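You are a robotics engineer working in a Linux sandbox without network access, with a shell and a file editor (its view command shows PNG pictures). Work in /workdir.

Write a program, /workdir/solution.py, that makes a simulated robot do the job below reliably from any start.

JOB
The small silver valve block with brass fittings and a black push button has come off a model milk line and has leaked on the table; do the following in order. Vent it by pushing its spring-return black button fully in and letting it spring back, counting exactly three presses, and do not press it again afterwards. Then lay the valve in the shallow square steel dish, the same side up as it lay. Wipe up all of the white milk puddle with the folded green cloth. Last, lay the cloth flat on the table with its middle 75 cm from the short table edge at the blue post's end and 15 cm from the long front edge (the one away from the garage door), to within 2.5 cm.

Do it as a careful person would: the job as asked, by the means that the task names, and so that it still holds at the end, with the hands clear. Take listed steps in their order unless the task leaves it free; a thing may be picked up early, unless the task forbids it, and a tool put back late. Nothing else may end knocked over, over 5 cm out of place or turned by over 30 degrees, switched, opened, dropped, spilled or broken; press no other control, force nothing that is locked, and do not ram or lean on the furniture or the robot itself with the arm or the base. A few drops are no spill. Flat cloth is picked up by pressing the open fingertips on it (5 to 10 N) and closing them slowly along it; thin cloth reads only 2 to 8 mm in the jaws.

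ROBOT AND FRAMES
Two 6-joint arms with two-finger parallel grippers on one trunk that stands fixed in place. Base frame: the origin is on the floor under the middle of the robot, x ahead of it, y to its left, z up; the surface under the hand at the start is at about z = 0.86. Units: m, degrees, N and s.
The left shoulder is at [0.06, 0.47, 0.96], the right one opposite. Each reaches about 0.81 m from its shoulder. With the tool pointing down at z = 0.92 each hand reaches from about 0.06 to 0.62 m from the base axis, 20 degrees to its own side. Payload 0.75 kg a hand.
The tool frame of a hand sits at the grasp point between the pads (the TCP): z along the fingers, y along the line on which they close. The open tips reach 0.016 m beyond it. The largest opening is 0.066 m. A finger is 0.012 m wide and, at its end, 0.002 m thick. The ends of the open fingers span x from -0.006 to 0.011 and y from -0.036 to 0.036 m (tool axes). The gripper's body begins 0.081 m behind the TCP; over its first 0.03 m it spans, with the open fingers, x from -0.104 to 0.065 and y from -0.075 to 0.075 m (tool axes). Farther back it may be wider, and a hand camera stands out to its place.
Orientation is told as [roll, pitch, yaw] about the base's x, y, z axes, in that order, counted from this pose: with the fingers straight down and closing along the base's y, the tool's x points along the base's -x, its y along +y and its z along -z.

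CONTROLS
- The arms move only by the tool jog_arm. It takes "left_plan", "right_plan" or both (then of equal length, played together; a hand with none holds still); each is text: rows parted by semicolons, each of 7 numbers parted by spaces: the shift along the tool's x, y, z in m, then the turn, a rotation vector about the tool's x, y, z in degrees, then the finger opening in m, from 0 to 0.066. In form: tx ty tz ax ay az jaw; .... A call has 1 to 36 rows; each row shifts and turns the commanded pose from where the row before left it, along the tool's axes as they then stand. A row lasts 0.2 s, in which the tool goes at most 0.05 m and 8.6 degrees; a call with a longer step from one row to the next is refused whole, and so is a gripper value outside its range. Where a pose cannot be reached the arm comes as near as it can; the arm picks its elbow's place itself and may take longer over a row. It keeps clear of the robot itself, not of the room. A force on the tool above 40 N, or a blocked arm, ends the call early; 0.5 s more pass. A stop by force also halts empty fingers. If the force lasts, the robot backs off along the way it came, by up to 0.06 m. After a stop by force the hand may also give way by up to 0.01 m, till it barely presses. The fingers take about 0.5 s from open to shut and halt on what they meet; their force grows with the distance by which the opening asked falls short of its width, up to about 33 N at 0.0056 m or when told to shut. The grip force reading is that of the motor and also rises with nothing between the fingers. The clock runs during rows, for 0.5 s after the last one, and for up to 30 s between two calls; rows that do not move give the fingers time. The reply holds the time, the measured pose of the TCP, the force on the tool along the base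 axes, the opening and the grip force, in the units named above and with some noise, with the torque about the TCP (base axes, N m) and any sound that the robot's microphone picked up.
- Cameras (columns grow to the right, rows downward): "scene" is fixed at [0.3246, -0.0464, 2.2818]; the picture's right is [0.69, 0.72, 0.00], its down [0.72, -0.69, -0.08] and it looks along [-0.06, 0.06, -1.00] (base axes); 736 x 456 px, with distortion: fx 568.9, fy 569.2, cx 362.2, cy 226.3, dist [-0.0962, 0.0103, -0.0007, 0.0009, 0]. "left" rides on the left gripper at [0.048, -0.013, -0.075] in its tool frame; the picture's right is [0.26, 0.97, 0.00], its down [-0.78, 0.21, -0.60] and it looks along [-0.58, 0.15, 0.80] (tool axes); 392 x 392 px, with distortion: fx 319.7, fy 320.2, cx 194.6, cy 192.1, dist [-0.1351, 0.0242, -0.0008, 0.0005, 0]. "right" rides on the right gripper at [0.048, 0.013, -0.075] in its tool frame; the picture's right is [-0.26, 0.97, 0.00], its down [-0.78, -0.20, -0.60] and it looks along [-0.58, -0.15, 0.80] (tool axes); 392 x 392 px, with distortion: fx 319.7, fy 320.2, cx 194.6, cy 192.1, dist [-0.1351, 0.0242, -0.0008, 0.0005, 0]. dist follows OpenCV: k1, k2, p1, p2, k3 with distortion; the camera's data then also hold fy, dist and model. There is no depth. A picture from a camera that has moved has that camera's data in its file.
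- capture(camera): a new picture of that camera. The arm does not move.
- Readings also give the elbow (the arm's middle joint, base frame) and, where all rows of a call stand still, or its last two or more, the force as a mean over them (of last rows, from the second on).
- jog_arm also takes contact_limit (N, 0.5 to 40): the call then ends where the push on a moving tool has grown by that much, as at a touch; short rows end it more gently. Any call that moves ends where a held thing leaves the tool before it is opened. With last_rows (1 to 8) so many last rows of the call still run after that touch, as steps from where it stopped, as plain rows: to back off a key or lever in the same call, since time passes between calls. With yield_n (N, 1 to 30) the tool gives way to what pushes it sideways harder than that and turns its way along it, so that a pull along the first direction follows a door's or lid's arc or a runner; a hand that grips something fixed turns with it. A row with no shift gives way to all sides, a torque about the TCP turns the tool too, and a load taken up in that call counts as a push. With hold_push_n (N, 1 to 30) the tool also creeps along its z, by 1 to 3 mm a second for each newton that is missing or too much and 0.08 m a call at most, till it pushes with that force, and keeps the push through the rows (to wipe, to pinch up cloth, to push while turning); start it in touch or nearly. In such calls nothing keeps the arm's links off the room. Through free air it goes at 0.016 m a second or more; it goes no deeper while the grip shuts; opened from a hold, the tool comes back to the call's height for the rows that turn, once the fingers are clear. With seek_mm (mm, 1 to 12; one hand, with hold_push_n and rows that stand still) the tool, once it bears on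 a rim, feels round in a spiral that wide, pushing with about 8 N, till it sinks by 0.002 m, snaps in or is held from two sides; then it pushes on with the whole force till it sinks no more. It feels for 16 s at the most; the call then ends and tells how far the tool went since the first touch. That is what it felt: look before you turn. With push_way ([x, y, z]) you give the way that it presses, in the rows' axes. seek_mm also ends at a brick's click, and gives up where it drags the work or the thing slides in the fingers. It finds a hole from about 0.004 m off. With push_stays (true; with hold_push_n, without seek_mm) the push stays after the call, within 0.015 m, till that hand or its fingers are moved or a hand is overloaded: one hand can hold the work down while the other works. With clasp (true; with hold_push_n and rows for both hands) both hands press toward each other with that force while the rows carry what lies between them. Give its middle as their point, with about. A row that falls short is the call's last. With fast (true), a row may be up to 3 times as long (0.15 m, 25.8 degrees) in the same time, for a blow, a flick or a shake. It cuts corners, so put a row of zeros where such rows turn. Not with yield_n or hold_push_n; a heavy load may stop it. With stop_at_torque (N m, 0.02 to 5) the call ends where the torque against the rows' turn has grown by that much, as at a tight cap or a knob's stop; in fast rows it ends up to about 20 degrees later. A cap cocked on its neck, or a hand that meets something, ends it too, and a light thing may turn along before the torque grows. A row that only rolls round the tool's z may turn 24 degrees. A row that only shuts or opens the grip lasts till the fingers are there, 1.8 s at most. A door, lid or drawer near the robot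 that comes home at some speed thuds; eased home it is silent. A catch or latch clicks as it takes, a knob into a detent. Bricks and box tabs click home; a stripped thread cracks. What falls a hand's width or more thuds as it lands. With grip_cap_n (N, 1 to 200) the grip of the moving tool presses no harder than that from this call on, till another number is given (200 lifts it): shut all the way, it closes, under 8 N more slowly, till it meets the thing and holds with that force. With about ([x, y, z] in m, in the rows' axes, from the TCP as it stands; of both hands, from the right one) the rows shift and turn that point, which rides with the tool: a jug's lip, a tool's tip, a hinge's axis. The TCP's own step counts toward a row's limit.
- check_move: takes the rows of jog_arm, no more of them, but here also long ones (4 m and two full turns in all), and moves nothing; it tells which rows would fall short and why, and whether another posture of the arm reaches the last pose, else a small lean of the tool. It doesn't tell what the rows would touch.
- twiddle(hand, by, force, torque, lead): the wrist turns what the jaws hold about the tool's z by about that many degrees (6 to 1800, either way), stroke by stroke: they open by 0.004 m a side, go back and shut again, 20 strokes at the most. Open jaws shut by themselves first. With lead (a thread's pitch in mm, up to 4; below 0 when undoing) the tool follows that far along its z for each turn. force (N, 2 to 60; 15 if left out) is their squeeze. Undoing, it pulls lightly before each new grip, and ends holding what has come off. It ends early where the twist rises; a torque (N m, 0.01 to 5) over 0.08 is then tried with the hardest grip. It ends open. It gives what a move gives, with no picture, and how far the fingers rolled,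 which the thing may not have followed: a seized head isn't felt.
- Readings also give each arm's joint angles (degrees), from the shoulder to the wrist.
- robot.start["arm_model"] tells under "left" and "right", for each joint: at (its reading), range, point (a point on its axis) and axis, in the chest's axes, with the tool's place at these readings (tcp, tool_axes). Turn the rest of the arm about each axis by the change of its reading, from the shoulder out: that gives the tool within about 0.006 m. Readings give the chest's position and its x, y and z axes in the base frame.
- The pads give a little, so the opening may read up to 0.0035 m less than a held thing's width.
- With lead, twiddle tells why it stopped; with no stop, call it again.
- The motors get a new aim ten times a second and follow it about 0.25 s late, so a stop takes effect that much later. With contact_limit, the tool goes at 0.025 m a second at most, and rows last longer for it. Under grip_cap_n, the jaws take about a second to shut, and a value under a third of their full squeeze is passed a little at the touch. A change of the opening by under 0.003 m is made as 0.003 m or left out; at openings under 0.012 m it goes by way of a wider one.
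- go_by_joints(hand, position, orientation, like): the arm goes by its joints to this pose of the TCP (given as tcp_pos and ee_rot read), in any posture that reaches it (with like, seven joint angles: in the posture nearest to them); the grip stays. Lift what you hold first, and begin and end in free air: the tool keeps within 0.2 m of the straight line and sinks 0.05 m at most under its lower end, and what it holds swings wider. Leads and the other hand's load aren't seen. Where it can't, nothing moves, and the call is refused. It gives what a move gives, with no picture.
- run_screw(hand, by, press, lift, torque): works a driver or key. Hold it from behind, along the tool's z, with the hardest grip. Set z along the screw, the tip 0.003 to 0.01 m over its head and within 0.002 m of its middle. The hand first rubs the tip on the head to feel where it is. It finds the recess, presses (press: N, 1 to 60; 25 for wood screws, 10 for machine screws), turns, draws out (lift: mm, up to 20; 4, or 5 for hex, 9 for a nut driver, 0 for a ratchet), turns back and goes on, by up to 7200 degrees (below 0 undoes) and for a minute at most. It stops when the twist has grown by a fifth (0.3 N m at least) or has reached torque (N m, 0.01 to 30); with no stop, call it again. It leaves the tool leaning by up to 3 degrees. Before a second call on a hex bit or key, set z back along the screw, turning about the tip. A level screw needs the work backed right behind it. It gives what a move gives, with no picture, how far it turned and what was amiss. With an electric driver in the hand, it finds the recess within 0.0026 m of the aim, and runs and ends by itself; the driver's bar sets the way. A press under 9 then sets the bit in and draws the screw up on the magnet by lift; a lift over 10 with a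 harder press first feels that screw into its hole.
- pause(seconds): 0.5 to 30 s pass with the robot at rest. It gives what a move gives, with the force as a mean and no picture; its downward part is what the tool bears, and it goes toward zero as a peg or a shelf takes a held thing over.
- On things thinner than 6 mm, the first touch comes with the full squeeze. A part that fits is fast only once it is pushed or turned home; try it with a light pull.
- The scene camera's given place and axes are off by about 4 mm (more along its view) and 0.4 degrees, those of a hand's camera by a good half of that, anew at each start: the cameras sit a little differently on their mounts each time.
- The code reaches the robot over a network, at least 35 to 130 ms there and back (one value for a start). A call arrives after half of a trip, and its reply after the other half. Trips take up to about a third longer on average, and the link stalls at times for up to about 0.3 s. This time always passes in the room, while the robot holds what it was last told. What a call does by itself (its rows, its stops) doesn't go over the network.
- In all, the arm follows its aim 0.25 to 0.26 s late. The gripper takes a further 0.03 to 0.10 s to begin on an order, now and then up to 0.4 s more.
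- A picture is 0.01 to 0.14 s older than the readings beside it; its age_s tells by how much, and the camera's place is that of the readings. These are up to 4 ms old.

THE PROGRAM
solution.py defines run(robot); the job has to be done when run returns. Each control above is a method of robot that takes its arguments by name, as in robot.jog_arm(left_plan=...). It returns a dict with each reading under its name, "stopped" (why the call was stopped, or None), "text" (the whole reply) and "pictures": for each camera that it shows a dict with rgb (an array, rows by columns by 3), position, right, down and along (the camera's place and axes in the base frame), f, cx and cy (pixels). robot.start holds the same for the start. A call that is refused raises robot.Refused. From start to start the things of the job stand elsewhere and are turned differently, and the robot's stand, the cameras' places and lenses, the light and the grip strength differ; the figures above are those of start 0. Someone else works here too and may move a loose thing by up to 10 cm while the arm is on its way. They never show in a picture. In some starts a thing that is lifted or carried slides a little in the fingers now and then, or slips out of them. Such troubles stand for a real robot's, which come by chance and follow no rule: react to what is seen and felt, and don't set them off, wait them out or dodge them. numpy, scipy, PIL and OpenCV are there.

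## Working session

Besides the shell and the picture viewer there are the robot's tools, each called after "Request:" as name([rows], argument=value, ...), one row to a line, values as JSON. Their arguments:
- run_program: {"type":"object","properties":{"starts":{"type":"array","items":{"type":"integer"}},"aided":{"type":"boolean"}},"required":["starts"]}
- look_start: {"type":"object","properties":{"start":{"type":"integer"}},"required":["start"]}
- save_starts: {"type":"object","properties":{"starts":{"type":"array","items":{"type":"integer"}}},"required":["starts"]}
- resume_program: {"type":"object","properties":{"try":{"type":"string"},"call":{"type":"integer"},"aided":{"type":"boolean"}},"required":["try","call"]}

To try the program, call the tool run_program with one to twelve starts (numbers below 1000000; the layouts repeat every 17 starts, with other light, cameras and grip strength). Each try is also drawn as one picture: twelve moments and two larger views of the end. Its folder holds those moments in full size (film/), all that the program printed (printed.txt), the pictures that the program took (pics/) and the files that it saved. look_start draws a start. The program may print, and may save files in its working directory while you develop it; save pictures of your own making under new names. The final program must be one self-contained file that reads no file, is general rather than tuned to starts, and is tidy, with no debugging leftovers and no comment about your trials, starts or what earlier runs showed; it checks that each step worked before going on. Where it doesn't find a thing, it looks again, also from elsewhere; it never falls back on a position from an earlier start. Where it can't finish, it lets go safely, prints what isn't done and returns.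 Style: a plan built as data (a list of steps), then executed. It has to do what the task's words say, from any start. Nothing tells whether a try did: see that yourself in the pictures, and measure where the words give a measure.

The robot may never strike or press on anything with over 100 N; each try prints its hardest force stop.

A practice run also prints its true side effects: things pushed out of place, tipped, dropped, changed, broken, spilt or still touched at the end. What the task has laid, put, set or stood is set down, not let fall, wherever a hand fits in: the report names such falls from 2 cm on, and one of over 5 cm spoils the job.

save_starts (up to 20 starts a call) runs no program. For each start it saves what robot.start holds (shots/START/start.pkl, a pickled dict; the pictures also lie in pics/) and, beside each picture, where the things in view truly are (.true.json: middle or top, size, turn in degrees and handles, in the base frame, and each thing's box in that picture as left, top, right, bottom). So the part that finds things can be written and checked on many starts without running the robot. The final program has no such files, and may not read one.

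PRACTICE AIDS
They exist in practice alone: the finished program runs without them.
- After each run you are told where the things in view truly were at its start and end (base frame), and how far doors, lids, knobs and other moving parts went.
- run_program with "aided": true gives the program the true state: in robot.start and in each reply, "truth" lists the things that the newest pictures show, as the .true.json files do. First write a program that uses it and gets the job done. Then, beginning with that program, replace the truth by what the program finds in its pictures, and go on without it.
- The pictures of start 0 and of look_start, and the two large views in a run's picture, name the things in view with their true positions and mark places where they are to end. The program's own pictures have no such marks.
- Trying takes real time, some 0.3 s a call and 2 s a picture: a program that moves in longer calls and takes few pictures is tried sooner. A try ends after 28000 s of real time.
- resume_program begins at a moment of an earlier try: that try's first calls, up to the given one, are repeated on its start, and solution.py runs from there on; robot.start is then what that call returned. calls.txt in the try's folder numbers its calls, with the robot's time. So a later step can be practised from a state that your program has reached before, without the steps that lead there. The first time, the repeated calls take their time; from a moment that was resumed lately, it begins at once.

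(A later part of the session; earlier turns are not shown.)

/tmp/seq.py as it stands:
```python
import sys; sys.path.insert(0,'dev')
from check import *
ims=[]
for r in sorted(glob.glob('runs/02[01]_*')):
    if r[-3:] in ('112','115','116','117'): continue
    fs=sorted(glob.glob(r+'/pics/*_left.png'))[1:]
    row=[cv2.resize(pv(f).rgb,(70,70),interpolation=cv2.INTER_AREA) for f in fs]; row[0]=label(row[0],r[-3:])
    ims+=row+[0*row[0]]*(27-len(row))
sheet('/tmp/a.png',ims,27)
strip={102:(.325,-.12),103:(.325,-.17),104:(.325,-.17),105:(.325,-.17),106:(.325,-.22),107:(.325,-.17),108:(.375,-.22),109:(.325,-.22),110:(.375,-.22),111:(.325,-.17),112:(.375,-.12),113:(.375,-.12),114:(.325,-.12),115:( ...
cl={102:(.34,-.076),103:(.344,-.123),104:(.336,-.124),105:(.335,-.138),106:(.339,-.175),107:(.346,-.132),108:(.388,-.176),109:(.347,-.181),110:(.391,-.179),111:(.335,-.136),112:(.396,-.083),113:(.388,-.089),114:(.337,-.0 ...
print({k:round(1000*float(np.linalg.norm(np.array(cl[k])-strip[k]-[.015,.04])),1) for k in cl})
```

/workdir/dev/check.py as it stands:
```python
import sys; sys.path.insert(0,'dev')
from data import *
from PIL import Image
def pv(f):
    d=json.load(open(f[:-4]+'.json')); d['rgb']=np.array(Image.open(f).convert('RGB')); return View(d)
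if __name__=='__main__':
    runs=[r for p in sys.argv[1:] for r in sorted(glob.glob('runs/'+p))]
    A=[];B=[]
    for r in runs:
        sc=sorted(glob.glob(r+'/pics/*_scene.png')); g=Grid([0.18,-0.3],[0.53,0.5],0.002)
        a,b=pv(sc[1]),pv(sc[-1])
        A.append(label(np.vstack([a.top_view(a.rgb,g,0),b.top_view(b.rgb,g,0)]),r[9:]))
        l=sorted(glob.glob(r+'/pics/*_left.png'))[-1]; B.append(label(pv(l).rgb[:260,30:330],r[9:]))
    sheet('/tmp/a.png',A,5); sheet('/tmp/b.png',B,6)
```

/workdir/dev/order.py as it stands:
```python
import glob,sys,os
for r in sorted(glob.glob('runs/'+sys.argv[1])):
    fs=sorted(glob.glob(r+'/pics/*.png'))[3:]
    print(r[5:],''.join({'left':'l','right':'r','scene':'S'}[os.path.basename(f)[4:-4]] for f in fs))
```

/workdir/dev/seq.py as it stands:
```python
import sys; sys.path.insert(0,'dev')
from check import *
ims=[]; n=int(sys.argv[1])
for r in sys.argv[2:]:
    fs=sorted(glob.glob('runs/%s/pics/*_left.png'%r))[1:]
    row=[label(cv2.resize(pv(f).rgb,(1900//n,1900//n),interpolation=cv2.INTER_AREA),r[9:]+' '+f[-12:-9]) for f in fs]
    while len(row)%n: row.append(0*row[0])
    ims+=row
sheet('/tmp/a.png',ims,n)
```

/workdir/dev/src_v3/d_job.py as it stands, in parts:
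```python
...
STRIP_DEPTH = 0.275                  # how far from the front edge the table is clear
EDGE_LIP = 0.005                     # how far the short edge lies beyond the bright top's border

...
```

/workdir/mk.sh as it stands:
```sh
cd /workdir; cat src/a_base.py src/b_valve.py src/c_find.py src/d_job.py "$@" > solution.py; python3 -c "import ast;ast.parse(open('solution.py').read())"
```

View /tmp/a.png

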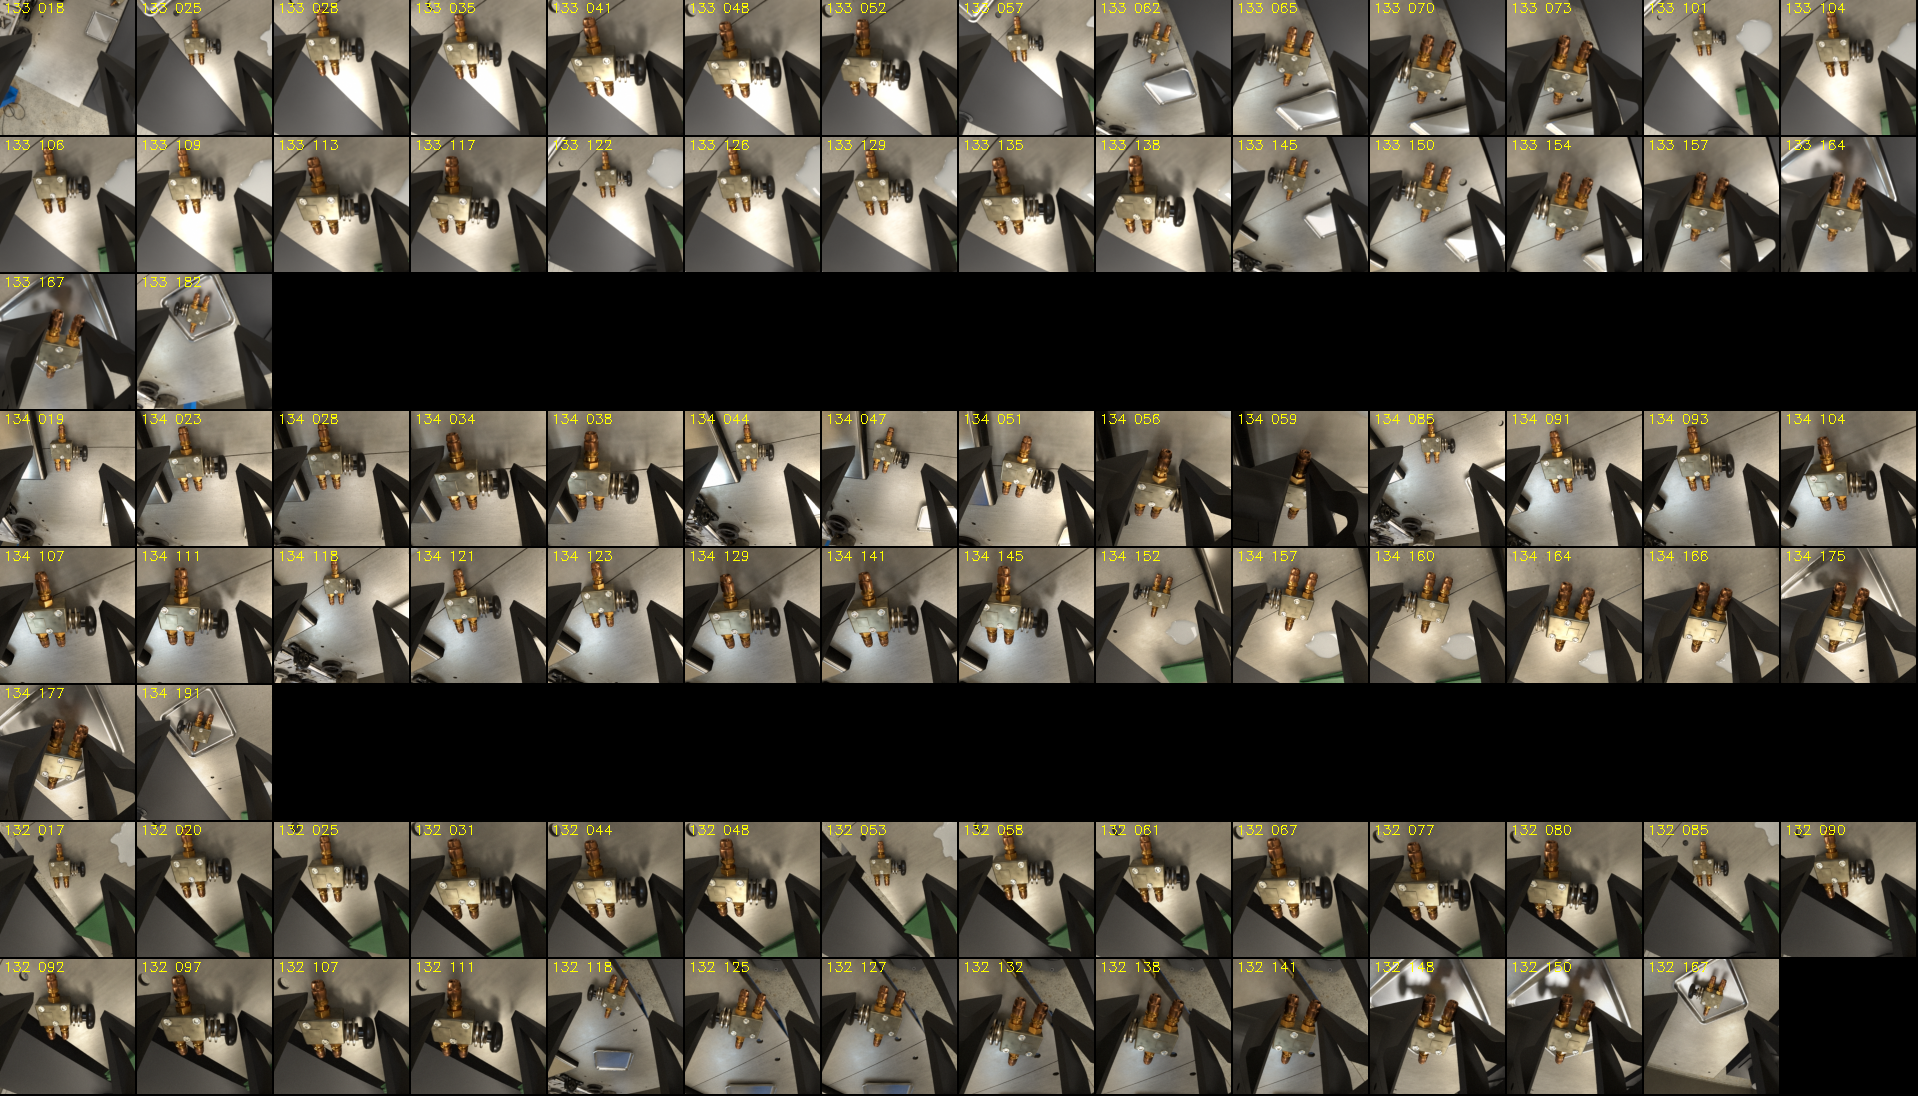

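```bash
cd /workdir && python3 dev/seq.py 13 051_start138 051_start141
```

```text
(no output)
```

View /tmp/a.png

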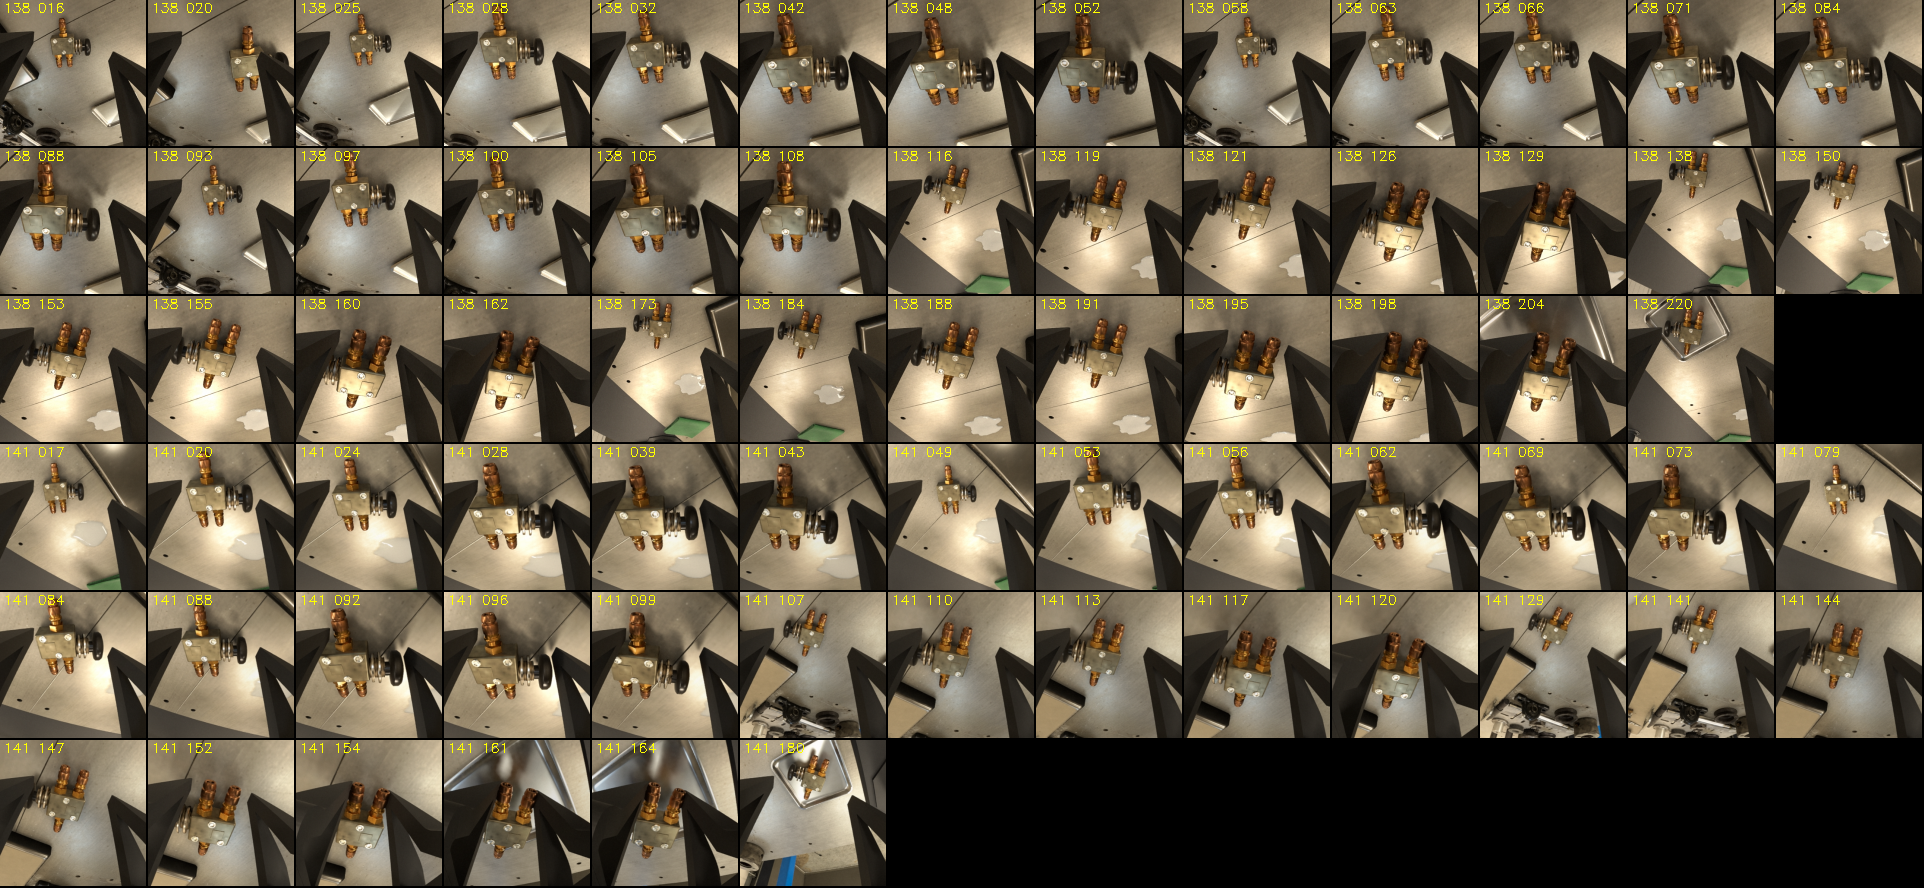

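```bash
cd /workdir && sed -i 's/^EDGE_LIP = 0.005 /EDGE_LIP = 0.008 /' src/d_job.py && sh mk.sh && diff solution.py dev/solution_v3.py; md5sum solution.py; cp solution.py dev/solution_v4.py; grep -n "#" solution.py | cut -c1-150; python3 - <<'EOF'
import ast,re
s=open('/workdir/solution.py').read(); t=ast.parse(s)
names=[n.name for n in ast.walk(t) if isinstance(n,(ast.FunctionDef,ast.ClassDef))]+[n.id for n in ast.walk(t) if isinstance(n,ast.Name) and isinstance(n.ctx,ast.Store)]
print('used once:',sorted({n for n in names if len(re.findall(r'\b%s\b'%n,s))<2}))
EOF
```

```text
625c625
< EDGE_LIP = 0.008                     # how far the short edge lies beyond the bright top's border
---
> EDGE_LIP = 0.005                     # how far the short edge lies beyond the bright top's border
32f563927260812bae3714e1f97d7010  solution.py
65:# ---------------------------------------------------------------- cameras
127:# ---------------------------------------------------------------- arms
135:              (-0.045, (-0.014, 0.027), (0.001, 0.03))]  # z, its x range, its y range from the pad
309:# ---------------------------------------------------------------- seeing the valve
310:# The valve's frame: x along the button's axis from the block's back to the button,
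311:# y toward the single fitting, z up. Its shape is given in millimetres.
314:FITTINGS = [(8.6, -10.2, -39.3), (28.4, -10.2, -39.3), (21.0, 19.5, 49.7)]  # x, root y, tip y
317:BRASS, BLOCK, BARE, GLOSSY = (1, 0), (0.38, 0), (0, 0), (0, 1)  # how warm a part looks, and how unsure that is
446:# ---------------------------------------------------------------- seeing the table, dish, cloth and milk
450:DISH_BORDERS = [(0.055, 0.003, 1), (0.06, 0.011, -1)]  # half width, height, the wall's side
612:# ---------------------------------------------------------------- the job
613:# A grasp is the place between the pads in the valve's frame (mm), the opening to come with, the width
614:# when shut, and the tool's turns from the valve, best first. The valve is longer than the fingers
615:# open, so the button is pressed by a slanting squeeze against the root of the single fitting.
623:CLOTH_GOAL = np.array([0.15, 0.75])  # from the front edge, from the short edge
624:STRIP_DEPTH = 0.275                  # how far from the front edge the table is clear
625:EDGE_LIP = 0.008                     # how far the short edge lies beyond the bright top's border
635:    # ------------------------------------------------------------ looking
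719:    # ------------------------------------------------------------ the valve
911:    # ------------------------------------------------------------ the cloth
used once: []
```

Request:
run_program(starts=[143,144,145,146,147,148,149,150,151,152,153,154])

```text
start 143: the program ran to its end; ended at 288 s after 172 calls; force stops 0; side effects: none; picture: runs/052_start143/film.png
truly, at the start (base frame, m): black valve button middle [0.267, -0.009, 0.876], slid to -0.0 (shut 0.0, open 0.004); push-button air valve middle [0.259, 0.026, 0.874], turned 20.0 degrees; weigh dish top [0.366, 0.203, 0.864], turned -46.0 degrees; folded cleaning cloth middle [0.348, -0.308, 0.87], turned -167.0 degrees; table front strip top [0.325, -0.22, 0.86], turned -90.0 degrees; square weighing dish middle [0.366, 0.203, 0.866], turned -46.0 degrees; bearing inner ring middle [0.621, 0.213, 0.892], turned to 0.0 degrees (shut 0.0, open 360.0); steel spur gear middle [0.525, -0.355, 0.874], turned -90.0 degrees; black pillow block bearing middle [0.623, 0.213, 0.893], turned -90.0 degrees; set-screw shaft collar middle [0.5, -0.43, 0.867], turned -90.0 degrees; scrubbing brush middle [0.615, -0.365, 0.877], turned -8.0 degrees; dark v-belt sheave middle [0.605, 0.352, 0.872], turned -90.0 degrees; polished stepped shaft middle [0.672, 0.327, 0.873], turned -90.0 degrees
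truly, at the end (base frame, m): black valve button middle [0.366, 0.16, 0.88], slid to -0.0 (shut 0.0, open 0.004); push-button air valve middle [0.372, 0.195, 0.878], turned -2.0 degrees; weigh dish top [0.366, 0.203, 0.864], turned -46.0 degrees; folded cleaning cloth middle [0.332, -0.186, 0.87], turned 179.0 degrees; table front strip top [0.325, -0.22, 0.86], turned -90.0 degrees
truly, parts that move: black valve button slides from 0 (shut) to 4 (open) mm: -0 at the start, -0 to 4 on the way, -0 at the end; bearing inner ring turns from 0 (shut) to 360 (open) degrees: 0 at the start, 0 to 0 on the way, 0 at the end; long puller jaw turns from -4 (shut) to 45 (open) degrees: -0 at the start, -0 to -0 on the way, -0 at the end; short puller jaw turns from -4 (shut) to 45 (open) degrees: -0 at the start, -0 to -0 on the way, -0 at the end; grease gun nozzle slides from 0 (shut) to 14 (open) mm: -0 at the start, -0 to -0 on the way, -0 at the end
Done: look over the table.
Done: press the button three times.
Done: lay the valve in the dish.
Done: wipe up the milk.
Done: lay the cloth in its place.

start 144: the program ran to its end; ended at 269 s after 162 calls; force stops 0; side effects: none; picture: runs/052_start144/film.png
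truly, at the start (base frame, m): black valve button middle [0.415, 0.174, 0.876], slid to -0.0 (shut 0.0, open 0.004); push-button air valve middle [0.401, 0.141, 0.874], turned 164.0 degrees; weigh dish top [0.401, 0.341, 0.864], turned 60.0 degrees; folded cleaning cloth middle [0.378, -0.241, 0.87], turned 18.0 degrees; table front strip top [0.375, -0.22, 0.86], turned -90.0 degrees; square weighing dish middle [0.401, 0.341, 0.866], turned 60.0 degrees; steel spur gear middle [0.575, -0.355, 0.874], turned -90.0 degrees; set-screw shaft collar middle [0.55, -0.43, 0.867], turned -90.0 degrees
truly, at the end (base frame, m): black valve button middle [0.373, 0.329, 0.88], slid to -0.0 (shut 0.0, open 0.004); push-button air valve middle [0.408, 0.329, 0.878], turned -81.0 degrees; weigh dish top [0.401, 0.341, 0.864], turned 60.0 degrees; folded cleaning cloth middle [0.394, -0.188, 0.87], turned 1.0 degrees; table front strip top [0.375, -0.22, 0.86], turned -90.0 degrees
truly, parts that move: black valve button slides from 0 (shut) to 4 (open) mm: -0 at the start, -0 to 4 on the way, -0 at the end; bearing inner ring turns from 0 (shut) to 360 (open) degrees: 0 at the start, 0 to 0 on the way, 0 at the end; grease gun nozzle slides from 0 (shut) to 14 (open) mm: -0 at the start, -0 to -0 on the way, -0 at the end
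Done: look over the table.
Done: press the button three times.
Done: lay the valve in the dish.
Done: wipe up the milk.
Done: lay the cloth in its place.

start 145: the program ran to its end; ended at 324 s after 190 calls; force stops 0; side effects: none; picture: runs/052_start145/film.png
truly, at the start (base frame, m): black valve button middle [0.306, -0.004, 0.876], slid to -0.0 (shut 0.0, open 0.004); push-button air valve middle [0.271, 0.004, 0.874], turned 85.0 degrees; weigh dish top [0.412, 0.341, 0.864], turned 73.0 degrees; folded cleaning cloth middle [0.322, -0.22, 0.87], turned 50.0 degrees; table front strip top [0.325, -0.17, 0.86], turned -90.0 degrees; square weighing dish middle [0.412, 0.341, 0.866], turned 73.0 degrees; bearing inner ring middle [0.621, 0.263, 0.892], turned to 0.0 degrees (shut 0.0, open 360.0); black pillow block bearing middle [0.623, 0.263, 0.893], turned -90.0 degrees; steel spur gear middle [0.525, -0.305, 0.874], turned -90.0 degrees; set-screw shaft collar middle [0.5, -0.38, 0.867], turned -90.0 degrees; dark v-belt sheave middle [0.604, 0.402, 0.872], turned -90.0 degrees; scrubbing brush middle [0.615, -0.315, 0.877], turned -8.0 degrees; polished stepped shaft middle [0.672, 0.377, 0.873], turned -90.0 degrees
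truly, at the end (base frame, m): black valve button middle [0.438, 0.307, 0.88], slid to -0.0 (shut 0.0, open 0.004); push-button air valve middle [0.425, 0.341, 0.878], turned 29.0 degrees; weigh dish top [0.412, 0.341, 0.864], turned 73.0 degrees; folded cleaning cloth middle [0.336, -0.128, 0.87], turned 73.0 degrees; table front strip top [0.325, -0.17, 0.86], turned -90.0 degrees
truly, parts that move: black valve button slides from 0 (shut) to 4 (open) mm: -0 at the start, -0 to 4 on the way, -0 at the end; bearing inner ring turns from 0 (shut) to 360 (open) degrees: 0 at the start, 0 to 0 on the way, 0 at the end; long puller jaw turns from -4 (shut) to 45 (open) degrees: -0 at the start, -0 to -0 on the way, -0 at the end; short puller jaw turns from -4 (shut) to 45 (open) degrees: -0 at the start, -0 to -0 on the way, -0 at the end; puller forcing screw turns from 0 (shut) to 6912 (open) degrees: 1440 at the start, 1440 to 1440 on the way, 1440 at the end; grease gun nozzle slides from 0 (shut) to 14 (open) mm: -0 at the start, -0 to -0 on the way, -0 at the end
Done: look over the table.
Done: press the button three times.
Done: lay the valve in the dish.
Done: wipe up the milk.
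Done: lay the cloth in its place.

start 146: the program ran to its end; ended at 383 s after 233 calls; force stops 0; side effects: none; picture: runs/052_start146/film.png
truly, at the start (base frame, m): black valve button middle [0.323, 0.152, 0.876], slid to -0.0 (shut 0.0, open 0.004); push-button air valve middle [0.289, 0.164, 0.874], turned 77.0 degrees; weigh dish top [0.392, 0.393, 0.864], turned -48.0 degrees; folded cleaning cloth middle [0.401, -0.241, 0.87], turned 90.0 degrees; table front strip top [0.375, -0.12, 0.86], turned -90.0 degrees; square weighing dish middle [0.392, 0.393, 0.866], turned -48.0 degrees; steel spur gear middle [0.575, -0.255, 0.874], turned -90.0 degrees; bearing inner ring middle [0.671, 0.313, 0.892], turned to 0.0 degrees (shut 0.0, open 360.0); black pillow block bearing middle [0.673, 0.313, 0.893], turned -90.0 degrees; set-screw shaft collar middle [0.55, -0.33, 0.867], turned -90.0 degrees; scrubbing brush middle [0.665, -0.265, 0.877], turned -8.0 degrees; dark v-belt sheave middle [0.655, 0.452, 0.872], turned -90.0 degrees; polished stepped shaft middle [0.722, 0.427, 0.873], turned -90.0 degrees
truly, at the end (base frame, m): black valve button middle [0.433, 0.391, 0.88], slid to -0.0 (shut 0.0, open 0.004); push-button air valve middle [0.398, 0.397, 0.878], turned 87.0 degrees; weigh dish top [0.392, 0.393, 0.864], turned -48.0 degrees; folded cleaning cloth middle [0.392, -0.07, 0.87], turned 89.0 degrees; table front strip top [0.375, -0.12, 0.86], turned -90.0 degrees
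truly, parts that move: black valve button slides from 0 (shut) to 4 (open) mm: -0 at the start, -0 to 4 on the way, -0 at the end; bearing inner ring turns from 0 (shut) to 360 (open) degrees: 0 at the start, 0 to 0 on the way, 0 at the end; long puller jaw turns from -4 (shut) to 45 (open) degrees: -0 at the start, -0 to -0 on the way, -0 at the end; short puller jaw turns from -4 (shut) to 45 (open) degrees: -0 at the start, -0 to -0 on the way, -0 at the end; grease gun nozzle slides from 0 (shut) to 14 (open) mm: -0 at the start, -0 to -0 on the way, -0 at the end
Done: look over the table.
Done: press the button three times.
Done: lay the valve in the dish.
Done: wipe up the milk.
Done: lay the cloth in its place.

start 147: the program ran to its end; ended at 296 s after 192 calls; force stops 0; side effects: none; picture: runs/052_start147/film.png
truly, at the start (base frame, m): black valve button middle [0.394, 0.149, 0.876], slid to -0.0 (shut 0.0, open 0.004); push-button air valve middle [0.386, 0.184, 0.874], turned 20.0 degrees; weigh dish top [0.381, 0.324, 0.864], turned 143.0 degrees; folded cleaning cloth middle [0.337, -0.139, 0.87], turned -63.0 degrees; table front strip top [0.375, -0.12, 0.86], turned -90.0 degrees; square weighing dish middle [0.381, 0.324, 0.866], turned 143.0 degrees; steel spur gear middle [0.575, -0.255, 0.874], turned -90.0 degrees; bearing inner ring middle [0.671, 0.313, 0.892], turned to 0.0 degrees (shut 0.0, open 360.0); black pillow block bearing middle [0.673, 0.313, 0.893], turned -90.0 degrees; set-screw shaft collar middle [0.55, -0.33, 0.867], turned -90.0 degrees
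truly, at the end (base frame, m): black valve button middle [0.418, 0.328, 0.88], slid to -0.0 (shut 0.0, open 0.004); push-button air valve middle [0.382, 0.33, 0.878], turned 96.0 degrees; weigh dish top [0.381, 0.324, 0.864], turned 143.0 degrees; folded cleaning cloth middle [0.386, -0.08, 0.87], turned -83.0 degrees; table front strip top [0.375, -0.12, 0.86], turned -90.0 degrees
truly, parts that move: black valve button slides from 0 (shut) to 4 (open) mm: -0 at the start, -0 to 4 on the way, -0 at the end; bearing inner ring turns from 0 (shut) to 360 (open) degrees: 0 at the start, 0 to 0 on the way, 0 at the end; long puller jaw turns from -4 (shut) to 45 (open) degrees: -0 at the start, -0 to -0 on the way, -0 at the end; short puller jaw turns from -4 (shut) to 45 (open) degrees: -0 at the start, -0 to -0 on the way, -0 at the end
Done: look over the table.
Done: press the button three times.
Done: lay the valve in the dish.
Done: wipe up the milk.
Done: lay the cloth in its place.

start 148: the program ran to its end; ended at 278 s after 162 calls; force stops 0; side effects: none; picture: runs/052_start148/film.png
truly, at the start (base frame, m): black valve button middle [0.261, 0.129, 0.876], slid to -0.0 (shut 0.0, open 0.004); push-button air valve middle [0.226, 0.136, 0.874], turned 88.0 degrees; weigh dish top [0.315, 0.311, 0.864], turned 26.0 degrees; folded cleaning cloth middle [0.326, -0.266, 0.87], turned 171.0 degrees; table front strip top [0.325, -0.12, 0.86], turned -90.0 degrees; square weighing dish middle [0.315, 0.311, 0.866], turned 26.0 degrees; steel spur gear middle [0.525, -0.255, 0.874], turned -90.0 degrees; bearing inner ring middle [0.621, 0.313, 0.892], turned to 0.0 degrees (shut 0.0, open 360.0); set-screw shaft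 collar middle [0.5, -0.33, 0.867], turned -90.0 degrees; black pillow block bearing middle [0.623, 0.313, 0.893], turned -90.0 degrees; scrubbing brush middle [0.615, -0.265, 0.877], turned -8.0 degrees
truly, at the end (base frame, m): black valve button middle [0.353, 0.299, 0.88], slid to -0.0 (shut 0.0, open 0.004); push-button air valve middle [0.321, 0.316, 0.878], turned 70.0 degrees; weigh dish top [0.315, 0.311, 0.864], turned 26.0 degrees; folded cleaning cloth middle [0.338, -0.076, 0.87], turned 179.0 degrees; table front strip top [0.325, -0.12, 0.86], turned -90.0 degrees
truly, parts that move: black valve button slides from 0 (shut) to 4 (open) mm: -0 at the start, -0 to 4 on the way, -0 at the end; bearing inner ring turns from 0 (shut) to 360 (open) degrees: 0 at the start, 0 to 0 on the way, 0 at the end; long puller jaw turns from -4 (shut) to 45 (open) degrees: -0 at the start, -0 to -0 on the way, -0 at the end; grease gun nozzle slides from 0 (shut) to 14 (open) mm: -0 at the start, -0 to -0 on the way, -0 at the end
Done: look over the table.
Done: press the button three times.
Done: lay the valve in the dish.
Done: wipe up the milk.
Done: lay the cloth in its place.

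start 149: the program ran to its end; ended at 506 s after 357 calls; force stops 0; side effects: none; picture: runs/052_start149/film.png
truly, at the start (base frame, m): black valve button middle [0.321, -0.004, 0.876], slid to -0.0 (shut 0.0, open 0.004); push-button air valve middle [0.291, 0.015, 0.874], turned 66.0 degrees; weigh dish top [0.407, 0.222, 0.864], turned -128.0 degrees; folded cleaning cloth middle [0.321, -0.206, 0.87], turned -61.0 degrees; table front strip top [0.375, -0.17, 0.86], turned -90.0 degrees; square weighing dish middle [0.407, 0.222, 0.866], turned -128.0 degrees; steel spur gear middle [0.575, -0.305, 0.874], turned -90.0 degrees; set-screw shaft collar middle [0.55, -0.38, 0.867], turned -90.0 degrees; bearing inner ring middle [0.671, 0.263, 0.892], turned to 0.0 degrees (shut 0.0, open 360.0); black pillow block bearing middle [0.673, 0.263, 0.893], turned -90.0 degrees; scrubbing brush middle [0.665, -0.315, 0.877], turned -8.0 degrees
truly, at the end (base frame, m): black valve button middle [0.413, 0.176, 0.88], slid to -0.0 (shut 0.0, open 0.004); push-button air valve middle [0.415, 0.212, 0.878], turned 5.0 degrees; weigh dish top [0.406, 0.226, 0.864], turned -130.0 degrees; folded cleaning cloth middle [0.389, -0.122, 0.87], turned -90.0 degrees; table front strip top [0.375, -0.17, 0.86], turned -90.0 degrees
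truly, parts that move: black valve button slides from 0 (shut) to 4 (open) mm: -0 at the start, -0 to 4 on the way, -0 at the end; bearing inner ring turns from 0 (shut) to 360 (open) degrees: 0 at the start, 0 to 0 on the way, 0 at the end; long puller jaw turns from -4 (shut) to 45 (open) degrees: -0 at the start, -0 to -0 on the way, -0 at the end; short puller jaw turns from -4 (shut) to 45 (open) degrees: -0 at the start, -0 to -0 on the way, -0 at the end; grease gun nozzle slides from 0 (shut) to 14 (open) mm: -0 at the start, -0 to -0 on the way, -0 at the end
Done: look over the table.
Done: press the button three times.
Done: lay the valve in the dish.
Done: wipe up the milk.
Done: lay the cloth in its place.

start 150: the program ran to its end; ended at 311 s after 192 calls; force stops 0; side effects: none; picture: runs/052_start150/film.png
truly, at the start (base frame, m): black valve button middle [0.262, 0.052, 0.876], slid to -0.0 (shut 0.0, open 0.004); push-button air valve middle [0.234, 0.074, 0.874], turned 60.0 degrees; weigh dish top [0.25, 0.221, 0.864], turned 0.0 degrees; folded cleaning cloth middle [0.325, -0.217, 0.87], turned 162.0 degrees; table front strip top [0.325, -0.17, 0.86], turned -90.0 degrees; square weighing dish middle [0.25, 0.221, 0.866], turned 0.0 degrees; bearing inner ring middle [0.621, 0.263, 0.892], turned to 0.0 degrees (shut 0.0, open 360.0); black pillow block bearing middle [0.623, 0.263, 0.893], turned -90.0 degrees; steel spur gear middle [0.525, -0.305, 0.874], turned -90.0 degrees; dark v-belt sheave middle [0.605, 0.402, 0.872], turned -90.0 degrees; set-screw shaft collar middle [0.5, -0.38, 0.867], turned -90.0 degrees; polished stepped shaft middle [0.672, 0.377, 0.873], turned -90.0 degrees
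truly, at the end (base frame, m): black valve button middle [0.281, 0.194, 0.88], slid to -0.0 (shut 0.0, open 0.004); push-button air valve middle [0.26, 0.223, 0.878], turned 43.0 degrees; weigh dish top [0.25, 0.221, 0.864], turned 0.0 degrees; folded cleaning cloth middle [0.334, -0.133, 0.87], turned 177.0 degrees; table front strip top [0.325, -0.17, 0.86], turned -90.0 degrees
truly, parts that move: black valve button slides from 0 (shut) to 4 (open) mm: -0 at the start, -0 to 4 on the way, -0 at the end; bearing inner ring turns from 0 (shut) to 360 (open) degrees: 0 at the start, 0 to 0 on the way, 0 at the end; grease gun nozzle slides from 0 (shut) to 14 (open) mm: -0 at the start, -0 to -0 on the way, -0 at the end
Done: look over the table.
Done: press the button three times.
Done: lay the valve in the dish.
Done: wipe up the milk.
Done: lay the cloth in its place.

start 151: the program ran to its end; ended at 307 s after 207 calls; force stops 0; side effects: none; picture: runs/052_start151/film.png
truly, at the start (base frame, m): black valve button middle [0.388, 0.064, 0.876], slid to -0.0 (shut 0.0, open 0.004); push-button air valve middle [0.424, 0.058, 0.874], turned -92.0 degrees; weigh dish top [0.272, 0.247, 0.864], turned 4.0 degrees; folded cleaning cloth middle [0.317, -0.254, 0.87], turned 80.0 degrees; table front strip top [0.325, -0.22, 0.86], turned -90.0 degrees; square weighing dish middle [0.272, 0.247, 0.866], turned 4.0 degrees; steel spur gear middle [0.525, -0.355, 0.874], turned -90.0 degrees; set-screw shaft collar middle [0.5, -0.43, 0.867], turned -90.0 degrees; bearing inner ring middle [0.621, 0.213, 0.892], turned to 0.0 degrees (shut 0.0, open 360.0); scrubbing brush middle [0.615, -0.365, 0.877], turned -8.0 degrees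; black pillow block bearing middle [0.623, 0.213, 0.893], turned -90.0 degrees
truly, at the end (base frame, m): black valve button middle [0.241, 0.265, 0.88], slid to -0.0 (shut 0.0, open 0.004); push-button air valve middle [0.265, 0.238, 0.878], turned -130.0 degrees; weigh dish top [0.272, 0.247, 0.864], turned 4.0 degrees; folded cleaning cloth middle [0.347, -0.173, 0.87], turned 90.0 degrees; table front strip top [0.325, -0.22, 0.86], turned -90.0 degrees
truly, parts that move: black valve button slides from 0 (shut) to 4 (open) mm: -0 at the start, -0 to 4 on the way, -0 at the end; bearing inner ring turns from 0 (shut) to 360 (open) degrees: 0 at the start, 0 to 0 on the way, 0 at the end; short puller jaw turns from -4 (shut) to 45 (open) degrees: -0 at the start, -0 to -0 on the way, -0 at the end; long puller jaw turns from -4 (shut) to 45 (open) degrees: -0 at the start, -0 to -0 on the way, -0 at the end; grease gun nozzle slides from 0 (shut) to 14 (open) mm: -0 at the start, -0 to -0 on the way, -0 at the end
Done: look over the table.
Done: press the button three times.
Done: lay the valve in the dish.
Done: wipe up the milk.
Done: lay the cloth in its place.

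start 152: the program ran to its end; ended at 288 s after 179 calls; force stops 0; side effects: none; picture: runs/052_start152/film.png
truly, at the start (base frame, m): black valve button middle [0.431, 0.052, 0.876], slid to -0.0 (shut 0.0, open 0.004); push-button air valve middle [0.402, 0.072, 0.874], turned 64.0 degrees; weigh dish top [0.323, 0.228, 0.864], turned 29.0 degrees; folded cleaning cloth middle [0.402, -0.273, 0.87], turned 177.0 degrees; table front strip top [0.375, -0.22, 0.86], turned -90.0 degrees; square weighing dish middle [0.323, 0.228, 0.866], turned 29.0 degrees; steel spur gear middle [0.575, -0.355, 0.874], turned -90.0 degrees; set-screw shaft collar middle [0.55, -0.43, 0.867], turned -90.0 degrees
truly, at the end (base frame, m): black valve button middle [0.365, 0.219, 0.88], slid to -0.0 (shut 0.0, open 0.004); push-button air valve middle [0.332, 0.233, 0.878], turned 75.0 degrees; weigh dish top [0.323, 0.228, 0.864], turned 29.0 degrees; folded cleaning cloth middle [0.39, -0.174, 0.87], turned 180.0 degrees; table front strip top [0.375, -0.22, 0.86], turned -90.0 degrees
truly, parts that move: black valve button slides from 0 (shut) to 4 (open) mm: -0 at the start, -0 to 4 on the way, -0 at the end; bearing inner ring turns from 0 (shut) to 360 (open) degrees: 0 at the start, 0 to 0 on the way, 0 at the end; long puller jaw turns from -4 (shut) to 45 (open) degrees: -0 at the start, -0 to -0 on the way, -0 at the end; short puller jaw turns from -4 (shut) to 45 (open) degrees: -0 at the start, -0 to -0 on the way, -0 at the end; grease gun nozzle slides from 0 (shut) to 14 (open) mm: -0 at the start, -0 to -0 on the way, -0 at the end
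Done: look over the table.
Done: press the button three times.
Done: lay the valve in the dish.
Done: wipe up the milk.
Done: lay the cloth in its place.

start 153: the program ran to its end; ended at 290 s after 186 calls; force stops 0; side effects: none; picture: runs/052_start153/film.png
truly, at the start (base frame, m): black valve button middle [0.335, 0.151, 0.876], slid to -0.0 (shut 0.0, open 0.004); push-button air valve middle [0.299, 0.153, 0.874], turned 96.0 degrees; weigh dish top [0.375, 0.425, 0.864], turned -12.0 degrees; folded cleaning cloth middle [0.31, -0.215, 0.87], turned -33.0 degrees; table front strip top [0.325, -0.12, 0.86], turned -90.0 degrees; square weighing dish middle [0.375, 0.425, 0.866], turned -12.0 degrees; bearing inner ring middle [0.621, 0.313, 0.892], turned to 0.0 degrees (shut 0.0, open 360.0); black pillow block bearing middle [0.623, 0.313, 0.893], turned -90.0 degrees; steel spur gear middle [0.525, -0.255, 0.874], turned -90.0 degrees; dark v-belt sheave middle [0.604, 0.452, 0.872], turned -90.0 degrees; set-screw shaft collar middle [0.5, -0.33, 0.867], turned -90.0 degrees; polished stepped shaft middle [0.672, 0.427, 0.873], turned -90.0 degrees; scrubbing brush middle [0.615, -0.265, 0.877], turned -8.0 degrees; split coupling cover middle [0.61, 0.576, 0.892], turned -90.0 degrees; long puller jaw middle [0.728, 0.435, 0.868], turned to -0.0 degrees (shut -4.0, open 45.0); short puller jaw middle [0.749, 0.403, 0.868], turned to -0.0 degrees (shut -4.0, open 45.0)
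truly, at the end (base frame, m): black valve button middle [0.413, 0.446, 0.88], slid to -0.0 (shut 0.0, open 0.004); push-button air valve middle [0.38, 0.433, 0.878], turned 121.0 degrees; weigh dish top [0.37, 0.425, 0.864], turned -13.0 degrees; folded cleaning cloth middle [0.347, -0.08, 0.87], turned -1.0 degrees; table front strip top [0.325, -0.12, 0.86], turned -90.0 degrees
truly, parts that move: black valve button slides from 0 (shut) to 4 (open) mm: -0 at the start, -0 to 4 on the way, -0 at the end; bearing inner ring turns from 0 (shut) to 360 (open) degrees: 0 at the start, 0 to 0 on the way, 0 at the end; long puller jaw turns from -4 (shut) to 45 (open) degrees: -0 at the start, -0 to -0 on the way, -0 at the end; short puller jaw turns from -4 (shut) to 45 (open) degrees: -0 at the start, -0 to -0 on the way, -0 at the end; puller forcing screw turns from 0 (shut) to 6912 (open) degrees: 1440 at the start, 1440 to 1440 on the way, 1440 at the end; grease gun nozzle slides from 0 (shut) to 14 (open) mm: -0 at the start, -0 to -0 on the way, -0 at the end
Done: look over the table.
Done: press the button three times.
Done: lay the valve in the dish.
Done: wipe up the milk.
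Done: lay the cloth in its place.

start 154: the program ran to its end; ended at 359 s after 231 calls; force stops 0; side effects: none; picture: runs/052_start154/film.png
truly, at the start (base frame, m): black valve button middle [0.325, 0.094, 0.876], slid to -0.0 (shut 0.0, open 0.004); push-button air valve middle [0.291, 0.106, 0.874], turned 79.0 degrees; weigh dish top [0.245, 0.276, 0.864], turned 5.0 degrees; folded cleaning cloth middle [0.317, -0.261, 0.87], turned -78.0 degrees; table front strip top [0.325, -0.17, 0.86], turned -90.0 degrees; square weighing dish middle [0.245, 0.276, 0.866], turned 5.0 degrees; steel spur gear middle [0.525, -0.305, 0.874], turned -90.0 degrees; set-screw shaft collar middle [0.5, -0.38, 0.867], turned -90.0 degrees; bearing inner ring middle [0.621, 0.263, 0.892], turned to 0.0 degrees (shut 0.0, open 360.0); black pillow block bearing middle [0.623, 0.263, 0.893], turned -90.0 degrees; scrubbing brush middle [0.615, -0.315, 0.877], turned -8.0 degrees; push-type grease gun middle [0.622, -0.405, 0.879], turned 2.0 degrees; dark v-belt sheave middle [0.604, 0.402, 0.872], turned -90.0 degrees; tin with rust-guard oil middle [0.515, -0.495, 0.882], turned -90.0 degrees
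truly, at the end (base frame, m): black valve button middle [0.276, 0.254, 0.88], slid to -0.0 (shut 0.0, open 0.004); push-button air valve middle [0.252, 0.28, 0.878], turned 50.0 degrees; weigh dish top [0.245, 0.276, 0.864], turned 5.0 degrees; folded cleaning cloth middle [0.344, -0.125, 0.87], turned -90.0 degrees; table front strip top [0.325, -0.17, 0.86], turned -90.0 degrees
truly, parts that move: black valve button slides from 0 (shut) to 4 (open) mm: -0 at the start, -0 to 4 on the way, -0 at the end; bearing inner ring turns from 0 (shut) to 360 (open) degrees: 0 at the start, 0 to 0 on the way, 0 at the end; grease gun nozzle slides from 0 (shut) to 14 (open) mm: -0 at the start, -0 to -0 on the way, -0 at the end
Done: look over the table.
Done: press the button three times.
Done: lay the valve in the dish.
Done: wipe up the milk.
Done: lay the cloth in its place.
```

```bash
cd /workdir && md5sum solution.py dev/solution_v4.py && python3 dev/check.py '052_*' && python3 dev/order.py '052_*'
```

```text
32f563927260812bae3714e1f97d7010  solution.py
32f563927260812bae3714e1f97d7010  dev/solution_v4.py
052_start143 SlllllllllllllllllllllllSrSrSrS
052_start144 SlllllllllllllllllllllSrSrSrS
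052_start145 SllllllllllllllllllllllSrSrSrSrS
052_start146 SllllllllllllllllllllllSllllllllllllllSrSrSrS
052_start147 SlllllllllllllllllllllllllSrSrSrS
052_start148 SllllllllllllllllllllllSrSrSrS
052_start149 SllllllllllllllllllllllllllllllllllllllSlllllllllllllllllSrSrSrS
052_start150 SlllllllllllllllllllllllllSrSrSrS
052_start151 SlllllllllllllllllllllllllllSrSrSrS
052_start152 SlllllllllllllllllllllSrSrrSrSrS
052_start153 SllllllllllllllllllllllllllSrSrSrS
052_start154 SllllllllllllllllllllllllllllllllllllllSrSrSrS
```

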